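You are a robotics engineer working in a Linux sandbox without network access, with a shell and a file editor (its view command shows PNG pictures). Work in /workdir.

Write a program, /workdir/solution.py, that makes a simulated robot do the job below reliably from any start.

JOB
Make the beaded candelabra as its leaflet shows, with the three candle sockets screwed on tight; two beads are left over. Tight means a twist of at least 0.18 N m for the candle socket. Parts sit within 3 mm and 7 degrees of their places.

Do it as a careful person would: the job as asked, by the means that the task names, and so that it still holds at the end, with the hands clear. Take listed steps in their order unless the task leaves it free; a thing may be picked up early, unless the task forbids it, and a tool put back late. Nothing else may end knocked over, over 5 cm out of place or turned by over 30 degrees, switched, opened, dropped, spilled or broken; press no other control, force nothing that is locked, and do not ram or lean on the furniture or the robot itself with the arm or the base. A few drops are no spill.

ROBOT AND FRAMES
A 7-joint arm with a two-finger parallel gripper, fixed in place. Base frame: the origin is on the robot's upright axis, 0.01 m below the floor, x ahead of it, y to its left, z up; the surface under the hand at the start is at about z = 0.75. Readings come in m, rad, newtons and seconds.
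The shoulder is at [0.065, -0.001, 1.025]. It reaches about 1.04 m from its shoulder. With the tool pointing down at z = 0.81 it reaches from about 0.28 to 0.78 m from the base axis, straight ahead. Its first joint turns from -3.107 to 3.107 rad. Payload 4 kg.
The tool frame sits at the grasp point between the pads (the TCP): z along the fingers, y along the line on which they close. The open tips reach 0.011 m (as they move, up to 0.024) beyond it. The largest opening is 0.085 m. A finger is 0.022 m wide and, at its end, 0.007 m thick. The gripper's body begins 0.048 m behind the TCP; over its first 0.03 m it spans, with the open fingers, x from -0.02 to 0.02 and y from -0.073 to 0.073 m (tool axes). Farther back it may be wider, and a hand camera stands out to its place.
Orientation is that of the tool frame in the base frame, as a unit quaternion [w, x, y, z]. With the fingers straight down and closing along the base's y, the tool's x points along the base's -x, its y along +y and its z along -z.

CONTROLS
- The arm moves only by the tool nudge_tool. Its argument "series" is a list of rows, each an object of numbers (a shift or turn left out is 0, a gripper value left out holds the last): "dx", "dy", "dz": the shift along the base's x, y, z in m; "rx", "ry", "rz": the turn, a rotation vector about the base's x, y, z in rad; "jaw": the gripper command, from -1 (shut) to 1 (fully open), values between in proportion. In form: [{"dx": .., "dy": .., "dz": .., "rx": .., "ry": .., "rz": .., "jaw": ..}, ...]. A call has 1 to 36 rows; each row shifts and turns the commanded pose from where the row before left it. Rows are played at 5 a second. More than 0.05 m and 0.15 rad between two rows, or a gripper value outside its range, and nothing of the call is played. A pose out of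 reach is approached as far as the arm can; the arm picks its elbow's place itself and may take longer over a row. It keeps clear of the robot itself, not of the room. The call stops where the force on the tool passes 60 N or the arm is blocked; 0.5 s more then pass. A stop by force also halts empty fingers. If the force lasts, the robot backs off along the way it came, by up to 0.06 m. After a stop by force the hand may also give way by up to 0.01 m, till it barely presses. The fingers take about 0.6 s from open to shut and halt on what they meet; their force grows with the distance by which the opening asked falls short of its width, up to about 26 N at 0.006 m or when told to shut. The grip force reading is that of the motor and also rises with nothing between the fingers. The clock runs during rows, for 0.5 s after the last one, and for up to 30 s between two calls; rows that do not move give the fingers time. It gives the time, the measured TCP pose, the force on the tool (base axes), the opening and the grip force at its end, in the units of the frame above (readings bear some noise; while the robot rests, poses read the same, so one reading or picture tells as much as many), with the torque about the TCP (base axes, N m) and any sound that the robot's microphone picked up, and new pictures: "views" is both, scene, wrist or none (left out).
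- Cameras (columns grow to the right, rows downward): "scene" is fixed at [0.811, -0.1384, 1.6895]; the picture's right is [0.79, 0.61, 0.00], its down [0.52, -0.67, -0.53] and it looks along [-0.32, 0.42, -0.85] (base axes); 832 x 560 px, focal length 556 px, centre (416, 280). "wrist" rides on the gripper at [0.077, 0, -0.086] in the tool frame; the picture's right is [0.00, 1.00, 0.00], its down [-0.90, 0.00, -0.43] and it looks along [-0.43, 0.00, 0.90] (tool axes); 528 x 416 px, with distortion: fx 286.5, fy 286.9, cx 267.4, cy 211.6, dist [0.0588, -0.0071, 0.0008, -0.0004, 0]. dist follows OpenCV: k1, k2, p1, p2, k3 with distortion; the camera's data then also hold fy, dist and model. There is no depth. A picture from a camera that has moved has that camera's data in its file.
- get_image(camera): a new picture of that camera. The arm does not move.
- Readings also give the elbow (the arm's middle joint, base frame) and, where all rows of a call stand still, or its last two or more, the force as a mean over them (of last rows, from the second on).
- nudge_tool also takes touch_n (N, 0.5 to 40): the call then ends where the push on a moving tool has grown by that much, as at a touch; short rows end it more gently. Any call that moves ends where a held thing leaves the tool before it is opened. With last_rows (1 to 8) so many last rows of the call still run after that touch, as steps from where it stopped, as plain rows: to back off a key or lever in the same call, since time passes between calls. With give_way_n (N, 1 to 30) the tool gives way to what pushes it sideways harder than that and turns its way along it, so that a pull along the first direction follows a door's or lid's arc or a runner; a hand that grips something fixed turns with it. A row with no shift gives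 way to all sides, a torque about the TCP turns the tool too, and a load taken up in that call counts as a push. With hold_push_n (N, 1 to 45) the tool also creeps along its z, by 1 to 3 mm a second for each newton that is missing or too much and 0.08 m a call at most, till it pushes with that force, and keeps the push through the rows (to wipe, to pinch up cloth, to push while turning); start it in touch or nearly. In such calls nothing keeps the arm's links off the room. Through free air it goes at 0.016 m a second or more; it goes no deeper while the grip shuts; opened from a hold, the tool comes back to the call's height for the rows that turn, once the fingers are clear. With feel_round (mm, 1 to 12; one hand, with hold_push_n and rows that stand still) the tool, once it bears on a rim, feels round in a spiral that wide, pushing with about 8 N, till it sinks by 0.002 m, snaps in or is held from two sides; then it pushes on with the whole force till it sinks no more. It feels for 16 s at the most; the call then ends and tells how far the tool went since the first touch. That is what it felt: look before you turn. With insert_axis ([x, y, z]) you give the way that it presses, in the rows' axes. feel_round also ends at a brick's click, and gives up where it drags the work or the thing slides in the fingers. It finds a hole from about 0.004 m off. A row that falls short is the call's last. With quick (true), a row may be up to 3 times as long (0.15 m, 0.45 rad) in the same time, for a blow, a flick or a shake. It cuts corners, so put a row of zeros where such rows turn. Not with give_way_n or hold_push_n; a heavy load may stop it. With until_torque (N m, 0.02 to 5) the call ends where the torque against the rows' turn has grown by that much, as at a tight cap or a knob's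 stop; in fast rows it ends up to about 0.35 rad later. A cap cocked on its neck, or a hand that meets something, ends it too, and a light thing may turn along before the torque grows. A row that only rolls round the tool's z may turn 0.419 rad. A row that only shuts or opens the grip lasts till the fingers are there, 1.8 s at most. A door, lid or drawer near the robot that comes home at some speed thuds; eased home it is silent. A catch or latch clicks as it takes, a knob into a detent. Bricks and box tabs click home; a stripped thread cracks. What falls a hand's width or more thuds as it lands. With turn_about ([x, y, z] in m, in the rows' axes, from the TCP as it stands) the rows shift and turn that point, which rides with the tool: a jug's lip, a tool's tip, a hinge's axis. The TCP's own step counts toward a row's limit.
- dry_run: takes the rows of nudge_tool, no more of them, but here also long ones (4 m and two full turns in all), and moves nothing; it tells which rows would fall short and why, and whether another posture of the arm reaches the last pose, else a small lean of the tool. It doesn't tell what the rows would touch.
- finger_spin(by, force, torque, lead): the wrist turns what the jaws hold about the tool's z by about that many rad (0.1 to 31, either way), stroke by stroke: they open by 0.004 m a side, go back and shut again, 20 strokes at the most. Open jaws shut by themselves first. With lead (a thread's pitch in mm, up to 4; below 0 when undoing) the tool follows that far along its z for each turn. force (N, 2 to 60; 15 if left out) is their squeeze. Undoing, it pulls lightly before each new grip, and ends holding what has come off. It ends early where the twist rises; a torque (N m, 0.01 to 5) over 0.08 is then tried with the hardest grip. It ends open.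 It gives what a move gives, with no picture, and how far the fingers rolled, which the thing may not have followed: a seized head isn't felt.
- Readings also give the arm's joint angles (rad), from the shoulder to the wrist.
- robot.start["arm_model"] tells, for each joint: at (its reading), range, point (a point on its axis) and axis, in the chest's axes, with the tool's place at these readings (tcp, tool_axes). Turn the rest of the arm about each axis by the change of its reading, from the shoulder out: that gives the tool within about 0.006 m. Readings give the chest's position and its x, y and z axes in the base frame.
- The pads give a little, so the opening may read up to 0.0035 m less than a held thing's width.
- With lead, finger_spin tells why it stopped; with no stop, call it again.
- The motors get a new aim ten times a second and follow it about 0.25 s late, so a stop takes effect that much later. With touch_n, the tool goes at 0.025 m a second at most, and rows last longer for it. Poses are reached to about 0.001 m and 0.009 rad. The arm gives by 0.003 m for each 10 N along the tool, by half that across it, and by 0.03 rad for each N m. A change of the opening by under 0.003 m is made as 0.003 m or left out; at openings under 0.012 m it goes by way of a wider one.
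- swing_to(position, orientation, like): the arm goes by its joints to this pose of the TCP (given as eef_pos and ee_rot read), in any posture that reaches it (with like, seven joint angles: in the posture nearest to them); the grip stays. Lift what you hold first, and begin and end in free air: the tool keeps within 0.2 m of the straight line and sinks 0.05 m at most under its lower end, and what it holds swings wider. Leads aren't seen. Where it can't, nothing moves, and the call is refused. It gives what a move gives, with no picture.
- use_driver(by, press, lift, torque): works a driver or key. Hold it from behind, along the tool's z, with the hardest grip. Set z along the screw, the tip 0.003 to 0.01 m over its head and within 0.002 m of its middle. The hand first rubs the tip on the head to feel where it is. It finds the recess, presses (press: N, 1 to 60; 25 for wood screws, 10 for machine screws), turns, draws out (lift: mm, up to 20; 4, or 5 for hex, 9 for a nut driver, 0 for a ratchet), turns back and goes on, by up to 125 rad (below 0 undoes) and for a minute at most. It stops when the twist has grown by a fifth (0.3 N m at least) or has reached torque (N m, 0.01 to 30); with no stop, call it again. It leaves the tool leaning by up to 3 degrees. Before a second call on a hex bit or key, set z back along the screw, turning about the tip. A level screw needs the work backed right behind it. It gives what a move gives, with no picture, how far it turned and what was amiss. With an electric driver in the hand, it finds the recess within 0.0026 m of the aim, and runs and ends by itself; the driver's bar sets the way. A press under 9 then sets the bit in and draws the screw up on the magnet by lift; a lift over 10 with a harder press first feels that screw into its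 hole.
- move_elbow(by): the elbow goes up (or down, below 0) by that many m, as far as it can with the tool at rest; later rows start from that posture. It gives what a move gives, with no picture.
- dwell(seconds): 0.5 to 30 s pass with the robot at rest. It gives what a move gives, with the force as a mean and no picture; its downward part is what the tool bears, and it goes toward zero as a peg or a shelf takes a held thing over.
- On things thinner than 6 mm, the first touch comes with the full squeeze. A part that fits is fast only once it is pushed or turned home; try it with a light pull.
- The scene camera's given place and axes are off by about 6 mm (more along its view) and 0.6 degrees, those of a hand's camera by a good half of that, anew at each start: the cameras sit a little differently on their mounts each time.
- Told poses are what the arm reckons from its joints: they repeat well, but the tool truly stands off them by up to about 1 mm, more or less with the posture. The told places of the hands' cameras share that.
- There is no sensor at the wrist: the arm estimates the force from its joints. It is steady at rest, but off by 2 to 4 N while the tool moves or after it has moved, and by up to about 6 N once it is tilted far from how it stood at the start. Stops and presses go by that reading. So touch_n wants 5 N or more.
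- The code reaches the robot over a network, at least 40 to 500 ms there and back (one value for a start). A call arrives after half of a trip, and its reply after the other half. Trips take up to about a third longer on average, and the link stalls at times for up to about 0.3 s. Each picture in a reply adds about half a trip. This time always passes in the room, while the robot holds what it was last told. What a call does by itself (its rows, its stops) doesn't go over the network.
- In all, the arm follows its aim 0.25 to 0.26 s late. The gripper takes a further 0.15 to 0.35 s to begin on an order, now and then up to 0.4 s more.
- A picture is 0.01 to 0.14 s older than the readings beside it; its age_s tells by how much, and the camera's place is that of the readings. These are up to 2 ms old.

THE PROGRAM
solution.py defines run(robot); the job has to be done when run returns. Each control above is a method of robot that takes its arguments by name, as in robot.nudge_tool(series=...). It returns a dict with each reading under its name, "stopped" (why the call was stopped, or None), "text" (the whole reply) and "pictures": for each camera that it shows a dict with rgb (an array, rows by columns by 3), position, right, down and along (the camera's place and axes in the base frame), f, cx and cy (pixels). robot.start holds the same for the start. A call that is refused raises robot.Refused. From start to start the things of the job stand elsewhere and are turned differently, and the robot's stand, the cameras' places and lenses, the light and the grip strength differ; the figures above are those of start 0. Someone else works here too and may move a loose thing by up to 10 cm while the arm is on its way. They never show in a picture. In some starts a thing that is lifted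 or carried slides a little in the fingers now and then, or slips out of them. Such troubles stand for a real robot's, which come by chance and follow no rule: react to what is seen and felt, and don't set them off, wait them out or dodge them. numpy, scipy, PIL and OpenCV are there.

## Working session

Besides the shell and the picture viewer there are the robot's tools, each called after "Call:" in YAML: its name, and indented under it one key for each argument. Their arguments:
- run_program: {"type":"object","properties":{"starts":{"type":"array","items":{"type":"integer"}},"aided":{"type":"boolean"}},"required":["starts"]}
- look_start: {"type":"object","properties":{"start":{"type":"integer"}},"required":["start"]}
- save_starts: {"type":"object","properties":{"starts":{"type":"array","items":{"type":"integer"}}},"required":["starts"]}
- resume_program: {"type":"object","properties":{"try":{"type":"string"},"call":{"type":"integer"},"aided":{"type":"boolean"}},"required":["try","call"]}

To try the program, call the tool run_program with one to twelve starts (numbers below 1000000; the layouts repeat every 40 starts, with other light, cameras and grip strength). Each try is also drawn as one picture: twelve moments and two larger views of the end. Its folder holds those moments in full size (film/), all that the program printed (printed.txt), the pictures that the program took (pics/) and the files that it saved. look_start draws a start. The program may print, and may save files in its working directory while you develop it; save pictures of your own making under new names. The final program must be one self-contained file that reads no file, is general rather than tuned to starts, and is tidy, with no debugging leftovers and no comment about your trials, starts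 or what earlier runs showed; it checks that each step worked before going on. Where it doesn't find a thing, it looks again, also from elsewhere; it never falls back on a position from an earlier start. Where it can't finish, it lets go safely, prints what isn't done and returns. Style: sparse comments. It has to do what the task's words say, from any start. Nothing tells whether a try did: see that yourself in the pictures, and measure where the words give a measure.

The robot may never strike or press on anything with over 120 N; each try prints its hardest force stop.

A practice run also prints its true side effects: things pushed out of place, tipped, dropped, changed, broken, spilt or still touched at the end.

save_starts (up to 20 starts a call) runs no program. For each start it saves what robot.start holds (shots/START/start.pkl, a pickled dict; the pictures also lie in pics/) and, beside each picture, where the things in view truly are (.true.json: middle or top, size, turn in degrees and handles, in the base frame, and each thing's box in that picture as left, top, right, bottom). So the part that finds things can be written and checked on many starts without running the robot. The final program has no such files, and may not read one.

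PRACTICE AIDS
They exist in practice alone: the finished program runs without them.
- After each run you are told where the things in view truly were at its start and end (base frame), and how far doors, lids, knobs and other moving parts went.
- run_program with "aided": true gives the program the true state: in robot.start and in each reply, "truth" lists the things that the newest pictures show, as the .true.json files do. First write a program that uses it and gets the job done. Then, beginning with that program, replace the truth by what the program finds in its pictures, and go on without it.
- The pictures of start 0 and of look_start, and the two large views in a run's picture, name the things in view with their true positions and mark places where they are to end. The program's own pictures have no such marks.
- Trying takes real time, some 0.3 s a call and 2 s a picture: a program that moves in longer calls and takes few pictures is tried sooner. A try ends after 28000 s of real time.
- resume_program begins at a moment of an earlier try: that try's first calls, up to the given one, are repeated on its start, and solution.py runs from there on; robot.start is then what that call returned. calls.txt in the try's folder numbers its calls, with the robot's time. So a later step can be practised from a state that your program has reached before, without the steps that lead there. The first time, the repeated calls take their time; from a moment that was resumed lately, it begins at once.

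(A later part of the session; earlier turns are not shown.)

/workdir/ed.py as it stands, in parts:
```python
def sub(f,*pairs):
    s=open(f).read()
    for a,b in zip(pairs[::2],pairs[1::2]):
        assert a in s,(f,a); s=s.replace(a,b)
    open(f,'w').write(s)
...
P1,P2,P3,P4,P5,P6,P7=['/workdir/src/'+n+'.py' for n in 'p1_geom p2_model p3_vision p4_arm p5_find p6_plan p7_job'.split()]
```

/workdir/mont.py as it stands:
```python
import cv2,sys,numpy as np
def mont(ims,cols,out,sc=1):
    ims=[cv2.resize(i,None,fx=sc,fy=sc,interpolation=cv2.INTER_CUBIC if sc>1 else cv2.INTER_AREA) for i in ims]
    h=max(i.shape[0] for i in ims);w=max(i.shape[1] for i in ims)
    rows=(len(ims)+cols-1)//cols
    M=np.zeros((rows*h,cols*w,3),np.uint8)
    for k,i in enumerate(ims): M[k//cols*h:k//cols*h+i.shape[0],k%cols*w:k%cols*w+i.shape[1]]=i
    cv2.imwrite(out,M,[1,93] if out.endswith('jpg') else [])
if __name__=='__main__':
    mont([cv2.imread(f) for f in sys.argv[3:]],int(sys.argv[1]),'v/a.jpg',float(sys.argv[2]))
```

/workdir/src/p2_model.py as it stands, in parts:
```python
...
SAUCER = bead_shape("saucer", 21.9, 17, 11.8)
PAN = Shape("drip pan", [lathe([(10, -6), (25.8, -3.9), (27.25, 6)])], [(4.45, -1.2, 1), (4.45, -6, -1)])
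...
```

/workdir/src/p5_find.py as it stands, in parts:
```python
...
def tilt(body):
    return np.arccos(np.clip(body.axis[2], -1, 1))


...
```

```bash
cd /workdir && cat src/p6_plan.py
```

```text
# ---------------------------------------------------------------- planning

CAMERA = np.array([0.077, 0.0, -0.086])
HAND = [box((-0.02, 0.02), (-0.04, 0.04), (-0.048, -0.08)), lathe([(40, -78), (42, -340)], count=12),
        box((-0.06, -0.03), (-0.022, 0.022), (-0.085, -0.14)), box((0.03, 0.09), (-0.048, 0.048), (-0.135, -0.17)),
        box((-0.015, 0.015), (-0.015, 0.015), (-0.026, 0.002)) @ rot([0, -0.444, 0]).T + CAMERA]
MAX_LEAN, HOVER, AIR, SKIM, CRUISE = 0.98, 0.06, 0.022, 0.014, 0.23

# rest: the part's pose after setting it down for a better grip, or None if this grip can thread it
Grip = namedtuple("Grip", "tool width opening rest", defaults=[None])


def surface(piece, spacing):
    spots = []
    for a, b, c in piece[ConvexHull(piece).simplices]:
        count = int(max(norm(a - b), norm(b - c), norm(c - a)) / spacing) + 1
        i, j = np.triu_indices(count + 1)
        spots.append(a + np.outer(i / count, b - a) + np.outer(1 - j / count, c - a))
    spots = np.vstack(spots)
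    return np.vstack([piece, spots[np.unique(np.round(spots / spacing), axis=0, return_index=True)[1]]])


@lru_cache(maxsize=None)
def hand_skin(width_mm):
    """Points on the hand in the tool frame, and the gap that each needs."""
    points = np.vstack([surface(piece, 0.006) for piece in finger_pieces(width_mm / 1000)]
                       + [surface(piece, 0.012) for piece in HAND])
    return points, np.clip(-0.08 * points[:, 2], 0, 0.008)


@lru_cache(maxsize=None)
def skin(shape):
    return np.vstack([surface(piece, 0.004) for piece in shape.pieces])


def cells(points):
    """Indices of the points in a height map of 4 mm cells round the robot."""
    return tuple(np.moveaxis(np.clip(points[..., :2] / 0.004 + 400, 0, 799).astype(int), -1, 0))


def standing(part):
    return tilt(part) < 0.01


class Space:
    """What stands on the table, and where the hand can go among it."""

    def __init__(self, arm, mat):
        self.arm, self.mat = arm, mat
        self.furniture, self.base, self.built, self.loose = [], None, [], []

    def floor(self):
        levels = (TABLE, self.mat), (BOARD, self.mat), (FOOT, self.base)
        return [Body(shape, None, frame.pos, frame.rot) for shape, frame in levels if frame]

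    def candelabra(self):
        return [self.base] + [self.base.carry(part) for part in self.built] if self.base else []

    def things(self, without=None):
        return self.furniture + self.candelabra() + [part for part in self.loose if part is not without]

    def clearance(self, tool, width, bodies):
        points, gaps = hand_skin(round(width * 1000))
        points, least = tool.world(points), 0.05
        for body in bodies:
            near = np.sum((points - body.pos) ** 2, axis=1) < (body.shape.radius + body.shape.height + 0.05) ** 2
            if near.any():
                least = min(least, np.min(body.distance(points[near]) - gaps[near]))
        return least

    def within_reach(self, tool):
        """The nearest pose along the arm's line that the arm can take, or None."""
        out = heading(self.arm.joints(tool)[0])
        poses = (shifted(tool, step * out) for step in sorted(np.arange(-0.2, 0.11, 0.01), key=abs))
        return next((moved for moved in poses if self.arm.reaches(moved)), None)

    def route(self, target, width):
        """A free path for the empty hand, from over the present pose to over the target."""
        start, bodies = self.arm.aim, self.floor() + self.things()
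        far = norm((target.pos - start.pos)[:2]) > 0.15
        for height in self.mat.pos[2] + np.arange(CRUISE if far else 0.05, 0.42, 0.03):
            ends = [shifted(end, max(height - end.pos[2], 0) * UP) for end in (start, target)]
            across = self.arm.sweep(*(self.within_reach(end) or end for end in ends), 30)
            if all(self.clearance(tool, width, bodies) > AIR for tool in across):
                return across
        raise Trouble("there is no free way for the hand")

    def relief(self):
        """The lowest safe height over each spot of the table, for three widths of margin."""
        heights = np.full((800, 800), self.mat.pos[2])
        for body in self.things():
            points = body.world(skin(body.shape))
            np.maximum.at(heights, cells(points), points[:, 2])
        return np.array([cv2.dilate(heights + SKIM, cv2.getStructuringElement(cv2.MORPH_ELLIPSE, (size, size)))
                         for size in (5, 7, 9)])

    def haul(self, target, held):
        """A path for a held part that stays low over the mat and away from the table's edge."""
        relief, turns = self.relief(), self.arm.sweep(self.arm.aim, target, 50)
        hand = hand_skin(round(self.arm.width * 1000))[0]
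        points = np.vstack([hand[hand[:, 2] > -0.24], held.world(skin(held.shape)[::3])]) - held.pos
        clouds = np.array([points @ tool.rot.T for tool in turns])
        swung = np.array([tool.world(held.pos) for tool in turns])
        line, phase = np.linspace(swung[0], swung[-1], 50), np.linspace(0, np.pi, 50)[:, None]
        side = np.cross(UP, line[-1] - line[0])
        margin = np.minimum(np.sin(phase) * norm(side) / 0.08, 2).astype(int)
        options = []
        for track in [swung] + [line + side * (bow * np.sin(phase) + wave * np.sin(2 * phase))
                                for bow, wave in product(np.linspace(-0.6, 0.6, 13), np.linspace(-0.24, 0.24, 5))]:
            track = track * [1, 1, 0]
            needed = np.max(relief[(margin, *cells(clouds + track[:, None]))] - clouds[..., 2], axis=1)
            track[:, 2] = ndimage.grey_closing(ndimage.maximum_filter(needed, 3), 5)
            path = [pose(place - tool.rot @ held.pos, tool.rot) for place, tool in zip(track, turns)]
            way = np.vstack([line[0], track, line[-1]])
            _, y, height = self.mat.local(way).T
            over_things = relief[0][cells(way)] > self.mat.pos[2] + SKIM + 0.025
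            risk = height * (1 + over_things + ((y - 0.05) / 0.11) ** 2)
            cost = (risk[1:] + risk[:-1]) @ norm(np.diff(way, axis=0), axis=1)
            options.append((cost + 2 * sum(self.arm.strain(tool) ** 2 for tool in path[2::5]), path))
        return min(options, key=lambda option: option[0])[1] + [target]

    def outlook(self, point, ray, asides=(0,)):
        """A pose from which the camera sees the point closely, as nearly along the ray as can be."""
        options = []
        for yaw, pitch, distance, aside in product(np.arange(16) * np.pi / 8, (-0.5, -0.25, 0, 0.4, 0.7, 0.95),
                                                   (HOVER, 0.1, 0.15, 0.22), asides):
            rotation = downward(yaw_of(-ray) + yaw, pitch)
            tool = pose(point + rotation @ [aside, 0, -distance - 0.015], rotation)
            cost = angle(point - tool.world(CAMERA), ray) + 3 * distance + 0.1 * abs(pitch)
            options.append((cost, tool))
        bodies, screens = self.floor() + self.things(), self.furniture + self.candelabra()
        for _, tool in sorted(options, key=lambda option: option[0]):
            if self.arm.reaches(tool) and self.clearance(tool, self.arm.width, bodies) > 0.012:
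                eye = tool.world(CAMERA)
                sight = np.linspace(point + 0.04 * unit(eye - point), eye, 30)
                if all(screen.distance(sight).min() > 0.008 for screen in screens):
                    return tool
        raise Trouble("there is no place to look from")

    def grip_pose(self, part, across, pitch, width):
        """The tool closing along across, pitched about that line, as deep as the floor allows."""
        along = rot(pitch * across) @ unit(across * across[2] - UP)
        rotation = np.column_stack([np.cross(across, along), across, along])
        waist = part.world([0, 0, {PAN: 0.005, SOCKET: 0.004}.get(part.shape, 0)])
        waist -= across * (across @ (waist - part.pos))
        rise = 0.006 * np.sin(pitch) ** 2 * UP if part.shape in (PAN, SAUCER) else 0
        tool = pose(waist + rise - {BARREL: 0.014}.get(part.shape, 0.011) * along, rotation)
        for _ in range(2):
            tool.pos -= along * max(0.002 - self.clearance(tool, width, self.floor()), 0) / -along[2]
        return tool if finger_reach(width) - tool.local(waist)[2] > 0.003 else None

    def room(self, tool, width, opening, part):
        """Clearance of the open hand at a grip and on its way there, or -1 if the arm can't do it."""
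        way = [shifted(tool, -back * tool.axis) for back in (0, HOVER / 2, HOVER)]
        if not all(self.arm.reaches(stop) for stop in way) or self.clearance(tool, width, self.floor()) < 0.001:
            return -1
        return min(self.clearance(stop, opening, self.things(part)) for stop in way)

    def grips(self, part, choices):
        """The grips that fit among the choices of (cost, closing line, pitch, width), best first."""
        found = []
        for cost, across, pitch, width in choices:
            tool = self.grip_pose(part, across, pitch, width)
            if tool is not None and angle(tool.axis, -UP) < MAX_LEAN:
                for play, penalty in ((0.016, 0), (0.009, 0.5)):
                    room = self.room(tool, width, width + play, part)
                    if room > 0.0015:
                        cost += penalty + 100 * max(0.012 - room, 0) + 0.03 * abs(abs(self.arm.joints(tool)[6]) - 1)
                        found.append((cost, Grip(tool, width, width + play)))
                        break
        return [grip for _, grip in sorted(found, key=lambda pair: pair[0])]

    def free_spots(self, part):
        points = plane(self.mat, np.arange(-0.32, 0.33, 0.02), np.arange(-0.12, 0.13, 0.02), 0.012).reshape(-1, 3)
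        room = np.min([body.distance(points) for body in self.things(part)], 0)
        room = np.minimum(room, self.base.distance(points) - 0.015)
        reach = norm((points - self.arm.shoulder)[:, :2], axis=1)
        cost = (4 * np.maximum(0.08 - room, 0) + np.maximum(abs(reach - 0.48) - 0.1, 0)
                + 0.2 * norm(points - part.pos, axis=1) + 0.3 * abs(self.mat.local(points)[:, 1]))
        spots = []
        for i in np.argsort(cost):
            if room[i] > 0.036 and all(norm(points[i] - spot) > 0.05 for spot in spots):
                spots.append(points[i])
        return spots[:6]

    def rests(self, part, grip, slope, spots):
        """Poses in which this grip can set the part down with its axis at this slope from upright."""
        held, across = grip.tool.relative(part), grip.tool.rot[:, 1]
        level = rot(arc(across, unit(across * [1, 1, 0]))) @ grip.tool.rot
        turned = [level @ rot([0, pitch, 0]) for pitch in sorted(np.arange(-2, 2, 0.02), key=abs)]
        turned = [r for r in turned if angle(r[:, 2], -UP) < MAX_LEAN]
        rotation = min(turned, key=lambda r: abs(angle(r @ held.axis, UP) - slope) + 0.05 * angle(r[:, 2], -UP))
        if abs(angle(rotation @ held.axis, UP) - slope) > 0.06:
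            return
        for spot in spots:
            options = []
            for yaw in np.arange(12) * np.pi / 6:
                rest = resting(part.shape, part.colour, spot, rotation @ held.axis, self.floor())
                rest.rot = rot(yaw * UP) @ rotation @ held.rot
                tool = rest.carry(part.relative(grip.tool))
                room = self.room(tool, grip.width, grip.opening, part)
                if room > 0.006:
                    options.append((0.003 * norm(self.arm.joints(tool)[[4, 6]]) - min(room, 0.025), rest))
            yield from (rest for _, rest in sorted(options, key=lambda option: option[0]))

    def plan(self, part, ahead=1):
        """A grip from above on a standing part, or else one that sets the part down better."""
        frame, width = rot(arc(UP, part.axis)), 2 * part.shape.radius
        start = yaw_of(part.axis) + np.pi / 2
        lines = [frame @ heading(start + yaw) for yaw in np.arange(24) * np.pi / 12]
        lines = [across for across in lines if abs(across[2]) < 0.55]
        if standing(part):
            for grip in self.grips(part, [(0, across, 0, width) for across in lines]):
                return grip
        choices = []
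        for across, pitch in product(lines, np.arange(-6, 7) * 0.16):
            skew = angle(rot(pitch * across) @ unit(UP - across * across[2]), part.axis)
            choices.append((pitch ** 2 + skew ** 2 + 2 * abs(across[2]), across, pitch, width))
        if abs(part.axis[2]) < 0.5 and part.shape in (BARREL, SOCKET):
            choices += [(6 + pitch ** 2, end * part.axis, pitch, part.shape.height)
                        for end, pitch in product((-1, 1), np.arange(-6, 7) * 0.16)]
        grips, spots = self.grips(part, choices), self.free_spots(part)
        for slope in (0, 1.2 if part.shape in (PAN, SAUCER) else np.pi / 2)[:ahead + 1]:
            for grip in grips:
                for rest in islice(self.rests(part, grip, slope, spots), 24):
                    if slope == 0 or self.can_stand(part, rest):
                        return grip._replace(rest=rest)
        return None

    def can_stand(self, part, rest):
        trial = Space(self.arm, self.mat)
        trial.furniture, trial.base = self.things(part), self.base
        return part.shape in (PAN, SAUCER) or trial.plan(rest, ahead=0) is not None
```

```bash
cd /workdir && cat src/p7_job.py; cat dbg0.py dbg1.py exp3.py; cat sm.sh; cat ed.py
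```

```text
# ---------------------------------------------------------------- the job

TABLE_HEIGHT, THREAD_PITCH, TIGHT, SEATED, ATTEMPTS = 0.75, 1.25, 0.35, 0.003, 8
PALM = 0.043

# offsets in mm, in the tool's x and y, at which a bore is tried on its rod
SEARCH = [(0, 0), (1.1, 0), (-1.1, 0), (0, 1.1), (0, -1.1), (2.2, 0), (-2.2, 0)]

# tool poses over the mat: x, y, z, yaw and pitch; the first three face the leaflet
TOUR = [(-0.24, 0.0, 0.3, -0.35, 0.7), (0.0, 0.0, 0.3, 0.0, 0.7), (0.24, 0.0, 0.3, 0.25, 0.7),
        (0.34, 0.0, 0.26, -1.2, 0.65), (0.35, -0.07, 0.28, -1.3, 0.2), (0.24, -0.17, 0.25, -2.7, 0.0),
        (0.12, 0.06, 0.29, 0.2, 0.2), (-0.17, -0.07, 0.28, -1.3, 0.2), (-0.25, 0.06, 0.23, -0.4, 0.0),
        (-0.42, -0.01, 0.23, 1.2, 0.0), (-0.32, -0.1, 0.27, 2.5, 0.0), (0.17, -0.01, 0.26, 1.1, 0.0)]


class Impossible(Exception):
    pass


class Job:
    def __init__(self, robot):
        self.robot, self.arm, self.space = robot, Arm(robot), None
        self.held, self.origin, self.grip = None, None, None
        self.todo, self.spares, self.slips = list(STEPS), {}, 0

    # ---- moving about

    def travel(self, target):
        self.arm.unwind(self.space.mat.pos[2] + 0.33)
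        self.arm.move(*self.space.route(target, self.arm.width), target)

    def open_to(self, opening):
        if abs(self.arm.width - opening) > 0.002:
            self.arm.grip(opening)

    def view(self):
        view = self.arm.view()
        view.hide(self.space.candelabra()[1:])
        return view

    def look_from(self, tool):
        self.travel(tool)
        return self.view()

    def back_off(self):
        self.arm.move(shifted(self.arm.aim, -HOVER * self.arm.aim.axis), step=0.016)

    def rod_tip(self, rod):
        return self.space.base.world([ROD_PITCH * (rod - 1), 0, ROD_TOPS[rod]])

    def rod_yaw(self, rod):
        """A turn of the hand that keeps both its fingers and its camera off the other rods."""
        bearing, square = yaw_of(self.rod_tip(rod) - self.arm.shoulder), yaw_of(self.space.base.rot[:, 0])
        return min(square + np.pi / 4 + np.arange(4) * np.pi / 2, key=lambda yaw: abs(wrap(yaw - bearing)))

    # ---- getting to know the table

    def locate_mat(self):
        arm = self.arm
        views = [View(self.robot.start["pictures"]["scene"], Mount()), arm.view()]
        arm.rise_to(TABLE_HEIGHT + 0.36)
        for bearing in (0.6, 0.0, -0.6, 1.2, None):
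            mat = find_mat(views, TABLE_HEIGHT)
            if mat:
                self.space = Space(arm, mat)
                return
            if bearing is not None:
                arm.move(pose(0.48 * heading(bearing) + arm.aim.pos * UP, downward(bearing, 0.5)))
                views.append(arm.view())
        raise Impossible("the mat is not to be seen")

    def tour(self, round_number):
        mat, views = self.space.mat, []
        sway = np.sin(2.4 * round_number)
        for x, y, z, yaw, pitch in TOUR:
            place = mat.world([x * (1 + 0.4 * abs(sway)), y - 0.03 * abs(sway), z])
            tool = self.space.within_reach(pose(place, downward(yaw_of(mat.rot[:, 1]) + yaw + 0.3 * sway, pitch)))
            if tool:
                self.travel(tool)
                self.open_to(FULL_OPEN)
                views.append(self.arm.view())
        return views

    def learn_table(self, views):
        space, mat = self.space, self.space.mat
        balance(views, mat)
        level = [0.02, 0.02, 0.02, FIXED, FIXED, 0.05]
        adjust([mat], views, [16, 8, 4], level)
        adjust([mat], views, [6, 4, 2], level, calibrate=True)
        space.furniture = [thing for thing in (find_leaflet(views[:3], mat), find_tray(views, mat)) if thing]

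    def calibrate(self, views):
        space = self.space
        for view in views:
            view.hide([])
        beads = [part for part in space.loose if standing(part) and part.colour != "gold"]
        adjust(beads + [space.base, space.mat], views, [3, 2, 2], [0.003] * 3 + [FIXED, FIXED, 0.02], calibrate=True)
        space.mat.pos[2] = np.median([bead.pos[2] - bead.shape.height / 2 for bead in beads] + [space.base.pos[2]])
        note("calibrated", self.arm.mount.offset * 1000, space.mat.pos, space.base.pos)

    def survey(self):
        """Looks the table over, from other places each time, until all parts are found.

        Gives how far above its seat the next part is, if it is on its rod already."""
        space, views, gap = self.space, [], None
        first = space.base is None
        for round_number in range(3):
            views = self.tour(round_number) + views[:len(TOUR)]
            if first:
                self.learn_table(views)
            base = find_base(views, space.mat, space.built)
            if base is None:
                continue
            space.base = base
            gap = self.gap_in(views) if self.todo else None
            kit = Counter([step[1:] for step in self.todo[gap is not None:]] + SPARE)
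            for view in views:
                view.hide(space.candelabra()[1:])
            space.loose = find_parts(kit, views, space.mat, space.floor(), space.furniture + space.candelabra(),
                                     0.12 + 0.1 * round_number)
            if first:
                self.calibrate(views)
            if len(space.loose) == sum(kit.values()) and not (first and len(space.furniture) < 2):
                break
        if base is None:
            raise Impossible("the base is not to be seen")
        if not self.slips:
            self.spares = {part.kind: part.copy() for part in space.loose if part.kind in SPARE and standing(part)}
        self.sight_rods()
        return gap

    def sight_rods(self):
        """Measures the base from over each rod, with the hand turned both ways so that its errors cancel."""
        space, views = self.space, []
        for side, rod in zip((1, 1, 1, -1, -1, -1), (2, 1, 0, 0, 1, 2)):
            place = self.rod_tip(rod) + (ROD_TOPS[1] - ROD_TOPS[rod] + 0.065) * UP
            tool = space.within_reach(pose(place, downward(self.rod_yaw(1) + side * np.pi / 2)))
            views += [self.look_from(tool)] if tool else []
        before = space.base.copy()
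        adjust([space.base], views, [6, 3, 2], [0.003, 0.003, 0.001, FIXED, FIXED, 0.02])
        note("sighted", (space.base.pos - before.pos) * 1000, [round(support(space.base, [v]), 2) for v in views])
        if not views or support(space.base, views) < 0.4:
            raise Trouble("the base is no longer where it was")

    # ---- picking

    def inspect(self, part):
        """Takes a close look at both ends of a part that doesn't stand upright."""
        side = heading(yaw_of(part.axis))
        views = [self.look_from(self.space.outlook(part.pos, unit(end * side - UP))) for end in (1, -1)]
        self.confirm(part, views)
        return views

    def confirm(self, part, views):
        """Brings the part's pose up to date, and makes sure that it and its neighbours are still there."""
        seen = recognise(part.shape, part.colour, part.pos, views, self.space.floor())
        note("confirm", part, (seen.pos - part.pos) * 1000, seen.axis, [round(support(seen, [v], 1.5), 2) for v in views])
        if min(support(seen, views, 1.5), support(seen, views[-1:], 1.5)) < 0.3:
            raise Trouble(f"the {part} is no longer where it was")
        if part.colour != "gold" and not standing(seen) and seen.axis @ part.axis < 0:
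            seen = flipped(seen)
        part.pos, part.rot = seen.pos, rot(arc(part.axis, seen.axis)) @ part.rot
        for other in self.space.loose:
            if presence(other, views[-1]) < 0.3: note("presence", other, presence(other, views[-1]))
            if other is not part and presence(other, views[-1]) < 0.05:
                raise Trouble(f"the {other} is no longer where it was")

    def close_on(self, part, tool, width):
        arm = self.arm
        arm.move(shifted(tool, -0.04 * tool.axis), step=0.012)
        if arm.feel(arm.corrected(tool), 0.005, touch=8) and norm(arm.tool.pos - tool.pos) > 0.002:
            raise Trouble(f"the fingers met something on the way to the {part}")
        opening = arm.width
        arm.grip(0)
        if abs(arm.width - width + 0.001) > 0.004:
            arm.grip(opening)
            raise Trouble(f"the fingers did not close on the {part}")

    def pick(self, part, grip, views):
        """Checks the part's place from above the grip and takes it; False if it needs a new plan."""
        arm, planned = self.arm, part.copy()
        hover = shifted(grip.tool, -HOVER * grip.tool.axis)
        if not views:
            views = [self.look_from(self.space.outlook(part.pos, (part.pos - hover.world(CAMERA)) * [-1, -1, 1]))]
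        self.open_to(min(grip.opening, arm.width))
        self.travel(hover)
        self.open_to(grip.opening)
        self.confirm(part, views + [self.view()])
        shift = part.pos - planned.pos
        if norm(shift) > 0.004 or angle(part.axis, planned.axis) > 0.15:
            return False
        self.close_on(part, shifted(grip.tool, shift * [1, 1, 0.5]), grip.width)
        if grip.rest is None:
            before = part.copy()
            adjust([part], [self.view()], [6, 3, 2], [0.002, 0.002, FIXED, FIXED, FIXED, FIXED])
            note("closed", (arm.tool.local(part.pos)) * 1000, arm.tool.local(before.pos) * 1000)
        self.held, self.origin, self.grip = arm.tool.relative(part), part, grip._replace(tool=arm.tool)
        self.held.pos[1] = 0
        self.space.loose.remove(part)
        return True

    def carry(self, target, *onward):
        self.arm.move(*self.space.haul(target, self.held), *onward, step=0.018)

    def set_down(self, rest):
        arm = self.arm
        tool = rest.carry(self.held.relative(pose(np.zeros(3), np.eye(3))))
        self.carry(shifted(tool, SKIM * UP))
        arm.feel(arm.corrected(shifted(tool, -0.001 * UP)), 0.002)
        arm.grip(self.grip.opening)
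        self.held = None
        if tilt(rest) < 0.1 or rest.shape in (PAN, SAUCER):
            rest = resting(rest.shape, rest.colour, rest.pos, UP, self.space.floor())
        self.space.loose.append(rest)
        self.back_off()
        return rest

    def fetch(self, kind):
        """Ends holding such a part from above, with its bore along the tool."""
        space = self.space
        parts = sorted((part for part in space.loose if part.kind == kind), key=lambda part: norm(part.pos[:2]))
        if not parts:
            raise Impossible(f"no {kind[0]} {kind[1].name} is to be seen")
        part = next((part for part in parts[:-1] if space.plan(part)), parts[-1])
        for _ in range(8):
            views = [] if standing(part) else self.inspect(part)
            grip = space.plan(part)
            if grip is None:
                raise Trouble(f"the {part} cannot be reached")
            note("plan", part, space.mat.local(part.pos), grip.tool.axis, grip.opening, grip.rest and (space.mat.local(grip.rest.pos), round(tilt(grip.rest), 2)))
            if self.pick(part, grip, views):
                if grip.rest is None:
                    return
                part = self.set_down(grip.rest)
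        raise Trouble(f"the {part} would not stand upright")

    def free_hand(self):
        """Puts back whatever is held and lifts the hand clear."""
        arm = self.arm
        if self.held:
            arm.grip(0)
            if arm.width > self.grip.width - 0.006:
                self.set_down(self.origin)
            else:
                self.held, self.slips = None, self.slips + 1
                arm.grip(0.02)
        arm.rise_to(min(arm.aim.pos[2] + HOVER, self.space.mat.pos[2] + CRUISE + 0.02))

    # ---- building

    def seat(self):
        """The place of the next part, in the base's frame."""
        rod, colour, shape = self.todo[0]
        x = ROD_PITCH * (rod - 1)
        foot = FIRST_SEAT + sum(RISE[part.shape] for part in self.space.built if part.pos[0] == x)
        return Body(shape, colour, [x, 0, foot + shape.height / 2])

    def gap_in(self, views):
        space, seat = self.space, self.seat()
        for view in views:
            view.hide([space.base.carry(part) for part in space.built
                       if part.shape is PAN or part.pos[0] != seat.pos[0]])
        return seat_gap(space.base.carry(seat), self.rod_tip(self.todo[0][0])[2], views)

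    def check_seat(self):
        """Makes sure that the next part has come down to its place, looking from the sides if need be."""
        space = self.space
        part, across = space.base.carry(self.seat()), space.base.rot[:, 1]
        for turn in (None, 0.0, 0.9, -0.9)[part.shape is SOCKET:]:
            if turn is not None:
                self.open_to(FULL_OPEN)
                self.travel(space.outlook(part.pos, rot(turn * UP) @ -unit(1.2 * across + UP), (0, 0.04, 0.08)))
            gap = self.gap_in([self.arm.view()])
            if gap is not None and -2 * SEATED < gap < SEATED:
                return
        raise Trouble(f"the {part} is not in its place")

    def over_rod(self, rod, gap):
        """The tool pose that holds the part upright with the mouth of its bore this far over the rod."""
        rotation = downward(self.rod_yaw(rod))
        rotation = rot(arc(rotation @ self.held.axis, UP)) @ rotation
        mouth = self.held.world([0, 0, -self.held.shape.height / 2])
        return pose(self.rod_tip(rod) + gap * UP - rotation @ mouth, rotation)

    def check_aim(self, rod, strict):
        """Makes sure that neither the held part nor the base has shifted."""
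        view, base = self.arm.view(), self.space.base.copy()
        if self.arm.width < self.grip.width - 0.006 or (strict and not sits_true(self.held, view)):
            raise Trouble(f"the {self.held} has slid in the fingers")
        view.hide(self.space.candelabra()[1:] + [view.tool.carry(self.held)])
        adjust([base], [view], [6, 3, 2], [0.003, 0.003, FIXED, FIXED, FIXED, 0.02])
        shift = base.world(self.space.base.local(self.rod_tip(rod))) - self.rod_tip(rod)
        note("rod", shift * 1000, support(base, [view], 1.5))
        if norm(shift) > 0.004 or support(base, [view], 1.5) < 0.3:
            raise Trouble("the base is no longer where it was")

    def enter(self, rod):
        """Brings the bore onto the rod, trying round about where it meets the tip."""
        arm, level = self.arm, self.over_rod(rod, 0)
        for dx, dy in SEARCH:
            arm.move(arm.corrected(shifted(level, level.rot @ [dx, dy, -3] / 1000)), step=0.007)
            err = level.local(arm.tool.pos) * 1000
            touched = arm.feel(shifted(arm.aim, -0.012 * UP), 0.0016)
            note("enter", (dx, dy), touched, err, (level.pos[2] - arm.tool.pos[2]) * 1000)
            if arm.tool.pos[2] < level.pos[2] - 0.0035:
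                return
            arm.rise_to(level.pos[2] + 0.012, step=0.005)
        raise Trouble(f"the {self.held} would not go on its rod")

    def take_on_rod(self, rod, gap):
        """Grips the next part where it has stuck on its rod."""
        part = shifted(self.space.base.carry(self.seat()), gap * UP)
        tool = pose(part.pos + 0.015 * UP, downward(self.rod_yaw(rod)))
        if tool.pos[2] < self.rod_tip(rod)[2] - PALM:
            raise Trouble(f"the {part} is stuck out of the fingers' reach")
        self.travel(pose(self.rod_tip(rod) + 0.07 * UP, tool.rot))
        self.open_to(2 * part.shape.radius + 0.012)
        self.close_on(part, tool, 2 * part.shape.radius)
        if part.shape is SOCKET and gap > SEATED:
            self.arm.spin(by=-12, lead=-THREAD_PITCH, torque=2 * TIGHT)
            self.arm.grip(0)
            self.arm.feel(shifted(self.arm.aim, -0.012 * UP), 0.0016)

    def slide_on(self, rod, shape, way):
        """Leads a part down its rod as far as the palm allows, and lets it go."""
        arm = self.arm
        lowest = max(arm.tool.pos[2] - way + 0.001, self.rod_tip(rod)[2] - PALM)
        for touch in (8, 12):
            if arm.tool.pos[2] > lowest + 0.003:
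                arm.feel(shifted(arm.aim, (lowest - arm.tool.pos[2]) * UP), 0.005, touch)
        arm.grip(2 * shape.radius + 0.011)
        self.held = None

    def screw_on(self):
        self.held = None
        for _ in range(4):
            stopped = self.arm.spin(by=20, lead=THREAD_PITCH, torque=TIGHT) or ""
            reached = re.search(r"([\d.]+) N m", stopped)
            if "rose to the torque" in stopped or (reached and float(reached[1]) > 0.75 * TIGHT):
                return
        raise Trouble("the socket does not come tight")

    def mount_next(self, attempt):
        rod, colour, shape = self.todo[0]
        gap = self.survey() if attempt else None
        if gap is None:
            self.fetch((colour, shape))
            self.carry(self.over_rod(rod, 0.03), self.over_rod(rod, 0.015))
            self.check_aim(rod, strict=attempt < 3)
            self.enter(rod)
            gap = (self.arm.tool.world(self.held.pos) - self.space.base.world(self.seat().pos))[2]
        elif shape is SOCKET or gap > SEATED:
            self.take_on_rod(rod, gap)
        else:
            return
        if shape is SOCKET:
            self.screw_on()
        else:
            self.slide_on(rod, shape, gap)
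        self.arm.rise_to(self.rod_tip(rod)[2] + 0.08)
        self.check_seat()

    def restore_spares(self, attempt):
        """Stands a left-over bead back in its place if a falling part has upset it."""
        space = self.space
        if attempt:
            self.survey()
        for part in list(space.loose):
            home = self.spares.get(part.kind)
            if home and (tilt(part) > 0.4 or norm(part.pos - home.pos) > 0.04):
                self.fetch(part.kind)
                rest = self.set_down(next(space.rests(self.origin, self.grip, 0, [home.pos]), self.origin))
                self.inspect(rest)
                if not standing(rest):
                    raise Trouble(f"the {rest} fell over")

    def persist(self, step):
        for attempt in range(ATTEMPTS):
            try:
                if attempt:
                    self.free_hand()
                return step(attempt)
            except Trouble as trouble:
                print(f"Trying again: {trouble}")
        raise Impossible("a step failed again and again")

    def build(self):
        self.locate_mat()
        self.persist(lambda attempt: self.survey())
        while self.todo:
            note("=====", self.todo[0][0], self.seat())
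            self.persist(self.mount_next)
            self.space.built.append(self.seat())
            self.todo.pop(0)
        self.persist(self.restore_spares)

    def stand_clear(self):
        arm = self.arm
        with suppress(Trouble):
            self.free_hand()
        with suppress(Trouble):
            if self.held:
                arm.feel(shifted(arm.aim, (self.space.mat.pos[2] - arm.aim.pos[2]) * UP), 0.005)
                arm.grip(self.grip.opening)
            arm.rise_to(self.space.mat.pos[2] + CRUISE + 0.04)


def run(robot):
    job = Job(robot)
    try:
        job.build()
        print("The candelabra is built and its three sockets are tight.")
    except (Impossible, Trouble) as reason:
        left = [f"{colour} {shape.name} on rod {rod + 1}" for rod, colour, shape in job.todo]
        print(f"Stopped: {reason}. Not done: {', '.join(left) or 'putting a left-over bead back'}.")
    if job.space:
        job.stand_clear()



import time, pickle
np.set_printoptions(suppress=True, precision=3, linewidth=200, legacy="1.25")
class Spy:
    def __init__(s, robot):
        s.r = robot; s.start = robot.start; s.Refused = robot.Refused; s.log = [('start', {}, robot.start)]; s.n = 0; s.t0 = time.time()
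    def __getattr__(s, name):
        def f(**k):
            t = time.time(); s.n += 1
            try: l = getattr(s.r, name)(**k)
            except s.Refused as e:
                s.log.append((name, k, str(e))); print(f'  #{s.n} {name} REFUSED {e}'); raise
            s.log.append((name, k, l))
            skip = ('stopped', 'text', 't', 'eef_pos', 'ee_rot', 'force', 'ft_torque', 'grip_width', 'gripper_force', 'joint angles', 'elbow', 'chest position', 'chest axes', 'truth', 'pictures', "joints allow a turn about the tool's z of", 'mean force', 'taken')
            ex = {a: b for a, b in l.items() if a not in skip and not a.startswith('stopped')}
            o = {a: b for a, b in k.items() if a not in ('series', 'position', 'orientation', 'like')}
            print(f"  #{s.n} {name[:5]} {len(k.get('series', ()))} {o or ''} t={l.get('t')} p={l.get('eef_pos')} F={l.get('force')} w={l.get('grip_width')} {(l['stopped'] or '')[:s.cut]} {ex or ''} real={time.time() - t:.1f}")
            return l
        return f
    cut = 70
    def save(s):
        pickle.dump(s.log, open('log.pkl', 'wb')); print('real time', round(time.time() - s.t0)); print(' ' * 3000)
def note(*a):
    print(*[round(float(x),3) if isinstance(x,(float,np.floating)) else x for x in a])
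main=run
JOBS=[]; _init=Job.__init__
def _i(s,r): _init(s,r); JOBS.append(s)
Job.__init__=_i
def probe(job,robot):
    arm=job.arm; sp=job.space
    job.todo=[STEPS[-1]]; sp.built.pop()
    def state(tag):
        arm.view(); tr=[t for t in arm.reply.get('truth',[]) if 'socket' in t['name'] and norm(t['centre']-arm.tool.pos)<.03]
        print('PROBE',tag,round(yaw_of(arm.tool.rot[:,0]),4),arm.reply['ft_torque'][2],[(t['yaw'],t['centre'][2]) for t in tr]); return arm.reply['ft_torque'][2]
    job.take_on_rod(1,0)
    for sign,lim,n in ((-1,.25,12),(1,9,12)):
        t0=state('gripped')
        for i in range(n):
            arm.follow([pose(arm.aim.pos,rot(sign*.011*UP)@arm.aim.rot)])
            if abs(state(sign)-t0)>lim: break
        arm.grip(.04); state('open'); arm.grip(0)
    arm.spin(by=-17,lead=-1.25,torque=.7); arm.spin(by=-3,lead=-1.25,torque=.7); arm.grip(.04); state('loose')
    job.free_hand(); job.mount_next(1); print('PROBE redone')
def run(r):
    robot=Spy(r)
    try:
        main(robot)
        if not JOBS[0].todo and int(abs(r.start['eef_pos'][0])*1e4)%2: probe(JOBS[0],robot)
    except Exception as e:
        import traceback; print(traceback.format_exc())
    finally: robot.save()
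for d in runs/$1*; do echo "== $d steps $(grep -c ===== $d/printed.txt)"; grep -nE "Trying again|Stopped:|is built|Error|real time|REFUSED|heard" $d/printed.txt | sed 's/ p=\[.*w=/ w=/' | cut -c1-${2:-150} | head -${3:-14}; done
def sub(f,*pairs):
    s=open(f).read()
    for a,b in zip(pairs[::2],pairs[1::2]):
        assert a in s,(f,a); s=s.replace(a,b)
    open(f,'w').write(s)
def span(f,a,b,new):
    s=open(f).read(); i=s.index(a); j=s.index(b,i) if b else len(s); open(f,'w').write(s[:i]+new+s[j:])
P1,P2,P3,P4,P5,P6,P7=['/workdir/src/'+n+'.py' for n in 'p1_geom p2_model p3_vision p4_arm p5_find p6_plan p7_job'.split()]
```

```bash
cd /workdir && cat t11.py; cat t4.py; cat dev.py; grep -n "plan gold drip" runs/013_start29/printed.txt
```

```text
from t4 import *
dev.note=lambda *a:a[0]=='base' and print(*a)
job=world(sys.argv[1]); sp=job.space; arm=job.arm; print(len(sp.loose))
ims=[]
def plot(path,held):
    im=np.full((230,400,3),255,'u1'); f=lambda p:(sp.mat.local(p)[...,:2]*[500,-500]+[200,100])
    cv2.rectangle(im,(17,20),(383,180),(150,150,150))
    for b in sp.things(): cv2.polylines(im,[cv2.convexHull(f(b.world(b.shape.points)).astype('i4'))],True,(0,0,0) if b.kind not in SPARE else (0,120,255))
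    P=np.array([t.world(held.pos) for t in path]); h=P[:,2]-sp.mat.pos[2]-held.shape.height/2
    for i,(p,z) in enumerate(zip(f(P),h)):
        c=(int(255-z*1200),0,int(z*1200)); cv2.circle(im,tuple(p.astype(int).tolist()),2,c,-1); cv2.circle(im,(10+6*i,int(228-z*220)),1,c,-1)
    ims.append(im)
while job.todo:
    rod,c,s=job.todo[0]; p=min((p for p in sp.loose if p.kind==(c,s)),key=lambda p:norm(p.pos[:2]))
    while True:
        g=sp.plan(p); sp.loose.remove(p)
        if g is None: print('NO PLAN',p,sp.mat.local(p.pos),p.axis@sp.mat.rot); break
        job.held=g.tool.relative(p); arm.aim=g.tool; arm.width=g.width; arm.reply=dict(arm.reply); arm.reply['joint angles']=arm.joints(g.tool)
        T=job.over_rod(rod,.03) if g.rest is None else shifted(g.rest.carry(p.relative(g.tool)),SKIM*UP)
        t=time.time(); path=paced([arm.aim]+sp.haul(T,job.held),.018); t=time.time()-t
        cl=[min(sp.clearance(x,g.width,sp.things()),min(b.distance(x.carry(job.held).world(s.points)).min() for b in sp.things())) for x in path]
        st=max(arm.strain(x) for x in path); (st>0 or min(cl[2:])<.008 or g.rest) and print('  ',p,sp.mat.local(p.pos).round(2)[:2],round(tilt(p),1),'lean',round(angle(g.tool.axis,-UP),2),'room',round(sp.room(g.tool,g.width,g.opening,p),3),'cl',round(min(cl[2:]),3),'strain',round(st,2),'h',round(max(x.world(job.held.pos)[2] for x in path)-sp.mat.pos[2],2)); plot(path,job.held)
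        if g.rest is None: break
        p=g.rest if tilt(g.rest)>.1 else resting(s,c,g.rest.pos,UP,sp.floor()); sp.loose.append(p)
    sp.built.append(job.seat()); job.todo.pop(0)
ims+=[ims[0]*0]*(-len(ims)%4)
cv2.imwrite('v/a.png',np.vstack([np.hstack(ims[i:i+4]) for i in range(0,len(ims),4)]))
from dev import *
import dev
class R: pass
def world(d,n=12):
    st,V=load(d); R.start=st; job=Job(R); job.arm.mount=V[0].mount
    job.space=Space(job.arm,find_mat([View(st['pictures']['scene'],Mount()),V[0]],.75))
    k=2 if norm(V[1].tool.pos-V[0].tool.pos)<.01 else 1
    job.tour=lambda r:V[k:k+n] if r==0 else []; job.sight_rods=lambda:0
    job.survey(); return job
import glob,pickle,json,time,sys
for f in sorted(glob.glob('/workdir/src/p*.py')): exec(compile(open(f).read(),f,'exec'))
from mont import mont
np.set_printoptions(suppress=True,precision=4,linewidth=200,legacy="1.25")
def q2R(q): return Rotation.from_quat([q[1],q[2],q[3],q[0]]).as_matrix()
def mkview(l,mount): return View(l['pictures']['wrist'],mount,Body(None,None,l['eef_pos'],q2R(l['ee_rot'])),l['grip_width'])
def draw(view,bodies,sc=2,free=True):
    im=cv2.resize(view.rgb[...,::-1],None,fx=sc,fy=sc,interpolation=cv2.INTER_CUBIC)
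    if free:
        c,_=cv2.findContours(cv2.resize(view.free,None,fx=sc,fy=sc).astype('u1'),cv2.RETR_LIST,cv2.CHAIN_APPROX_NONE); cv2.drawContours(im,c,-1,(255,0,0),1)
    for b in bodies:
        for P in (outline(b,view)[0],hole_outline(b,view)[0]):
            for p in (view.project(P)+.5)*sc-.5:
                if abs(p).max()<1e4: cv2.circle(im,(int(p[0]*16),int(p[1]*16)),12,(0,255,0),-1,cv2.LINE_AA,4)
    return im
def crop(view,bodies,r=None,out=300):
    b=bodies[0]; c=view.project(b.pos); r=r or int(0.04/norm(b.pos-view.pos)*290)
    sc=max(1,int(round(out/2/r))); im=draw(view,bodies,sc)
    return cv2.resize(cv2.getRectSubPix(im,(2*r*sc,2*r*sc),tuple(np.clip(c,0,[527,415])*sc)),(out,out))
exec(open('/workdir/dbg1.py').read())
def load(d):
    L=pickle.load(open(d+'/log.pkl','rb')); m=Mount()
    return L[0][2],[mkview(l,m) for _,_,l in L if isinstance(l,dict) and 'wrist' in l.get('pictures',{})]
def ecrop(v,b,reach=3,out=260,txt=None):
    c=v.project(b.pos); r=int(1.45*max(b.shape.radius,.018)/((b.pos-v.pos)@v.rot[:,2])*290)+2; sc=out/(2*r)
    M=np.array([[sc,0,out/2-sc*c[0]],[0,sc,out/2-sc*c[1]]]); im=cv2.warpAffine(v.rgb[...,::-1].copy(),M,(out,out),flags=cv2.INTER_CUBIC)
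    for (P,N),col in ((outline(b,v),b.colour),(hole_outline(b,v),'dark')):
        px=v.project(P); ok=v.sees(px)
        if not ok.any(): continue
        o,w=find_edges(v,px[ok],N[ok],reach,col)
        for p,n,oo,ww in zip(px[ok],N[ok],o,w):
            cv2.circle(im,tuple((M@np.r_[p,1]).round().astype(int).tolist()),1,(255,0,0),-1)
            cv2.circle(im,tuple((M@np.r_[p+oo*n,1]).round().astype(int).tolist()),1,(0,int(255*ww),int(255*(1-ww))),-1)
    cv2.putText(im,txt or '%.2f'%support(b,[v]),(2,14),0,.5,(255,255,255)); return im
417:plan gold drip pan [ 0.073 -0.122  0.007] [-0. -0. -1.] 0.071 None
495:plan gold drip pan [0.274 0.173 0.003] [ 0.454  0.132 -0.881] 0.071 (array([ 0.16 , -0.08 ,  0.025]), 1.2)
507:plan gold drip pan [ 0.16  -0.08   0.006] [ 0.  0. -1.] 0.071 None
560:plan gold drip pan [ 0.145 -0.093  0.008] [-0. -0. -1.] 0.071 None
639:plan gold drip pan [0.361 0.118 0.006] [ 0.454 -0.084 -0.887] 0.071 (array([ 0.16 , -0.08 ,  0.006]), 0.0)
655:plan gold drip pan [ 0.16  -0.08   0.006] [ 0.  0. -1.] 0.071 None
```

```bash
cd /workdir && python - <<'E'
from ed import *
sub(P6,"""        for slope in (0, 1.2 if part.shape in (PAN, SAUCER) else np.pi / 2)[:ahead + 1]:
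""","""        for slope in (0, 0.25, 0.6, 1.2) if part.shape in (PAN, SAUCER) else (0, np.pi / 2)[:ahead + 1]:
""")
sub('t11.py',"p=g.rest if tilt(g.rest)>.1 else","p=g.rest if tilt(g.rest)>.1 and s not in (PAN,SAUCER) else","round(tilt(p),1),'lean'","round(tilt(p),1),g.rest and round(tilt(g.rest),2),'lean'")
E
for s in 5 29; do python t11.py runs/013_start$s; done
```

```text
base [0.11 0.27 0.27 0.85 0.85 0.34 0.85 0.85 0.85] [0.0001 0.0449 0.0007]
19
   pink ball [-0.33  0.12] 0.0 0.0 lean 0.16 room 0.022 cl 0.022 strain 0 h 0.03
   pink ball [-0.3  -0.04] 0.0 None lean 0.0 room 0.045 cl 0.006 strain 0 h 0.17
   cream barrel [-0.33 -0.12] 0.0 None lean 0.0 room 0.05 cl 0.014 strain 0.06 h 0.17
   gold socket [ 0.11 -0.11] 1.6 1.56 lean 0.48 room 0.013 cl 0.027 strain 0 h 0.04
   gold socket [ 0.1  -0.12] 1.6 0.0 lean 0.8 room 0.05 cl 0.05 strain 0 h 0.04
   gold drip pan [0.12 0.14] 0.0 0.0 lean 0.32 room 0.014 cl 0.006 strain 0 h 0.05
   gold socket [ 0.07 -0.03] 1.6 1.56 lean 0.31 room 0.002 cl 0.006 strain 0 h 0.08
   gold socket [ 0.14 -0.08] 1.6 0.0 lean 0.8 room 0.036 cl 0.045 strain 0 h 0.04
   gold drip pan [0.38 0.02] 0.4 0.25 lean 0.34 room 0.044 cl 0.034 strain 0 h 0.03
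   gold socket [ 0.32 -0.1 ] 1.6 1.57 lean 0.16 room 0.05 cl 0.05 strain 0 h 0.03
   gold socket [ 0.18 -0.1 ] 1.6 0.01 lean 0.8 room 0.05 cl 0.05 strain 0 h 0.04
base [0.84 0.84 0.84 0.84 0.84 0.84 0.84 0.84 0.84] [0.0001 0.045  0.0007]
19
   gold drip pan [ 0.07 -0.12] 0.2 0.0 lean 0.16 room 0.032 cl 0.034 strain 0 h 0.02
   gold socket [ 0.15 -0.08] 1.6 0.0 lean 0.64 room 0.01 cl 0.011 strain 0 h 0.04
   gold socket [ 0.16 -0.08] 0.0 None lean 0.0 room 0.031 cl 0.007 strain 0 h 0.17
   gold drip pan [0.27 0.17] 0.5 0.25 lean 0.49 room 0.031 cl 0.018 strain 0 h 0.05
   gold socket [0.23 0.04] 1.6 0.01 lean 0.64 room 0.05 cl 0.05 strain 0 h 0.04
   gold drip pan [0.36 0.12] 0.0 0.0 lean 0.48 room 0.028 cl 0.024 strain 0 h 0.02
   gold socket [ 0.4  -0.05] 1.5 1.58 lean 0.16 room 0.05 cl 0.05 strain 0 h 0.03
   gold socket [ 0.2 -0.1] 1.6 0.0 lean 0.64 room 0.05 cl 0.05 strain 0 h 0.04
```

```bash
cd /workdir && cat src/p*.py dbg0.py dbg1.py exp3.py > solution.py && python -c "import solution" && git add -A src *.py >/dev/null 2>&1; git commit -qm "wip" ; df -h . | tail -1; du -sh runs
```

```text
/dev/vda        252G  3.2G   79G   4% /
1.7G	runs
bash: git: command not found
```

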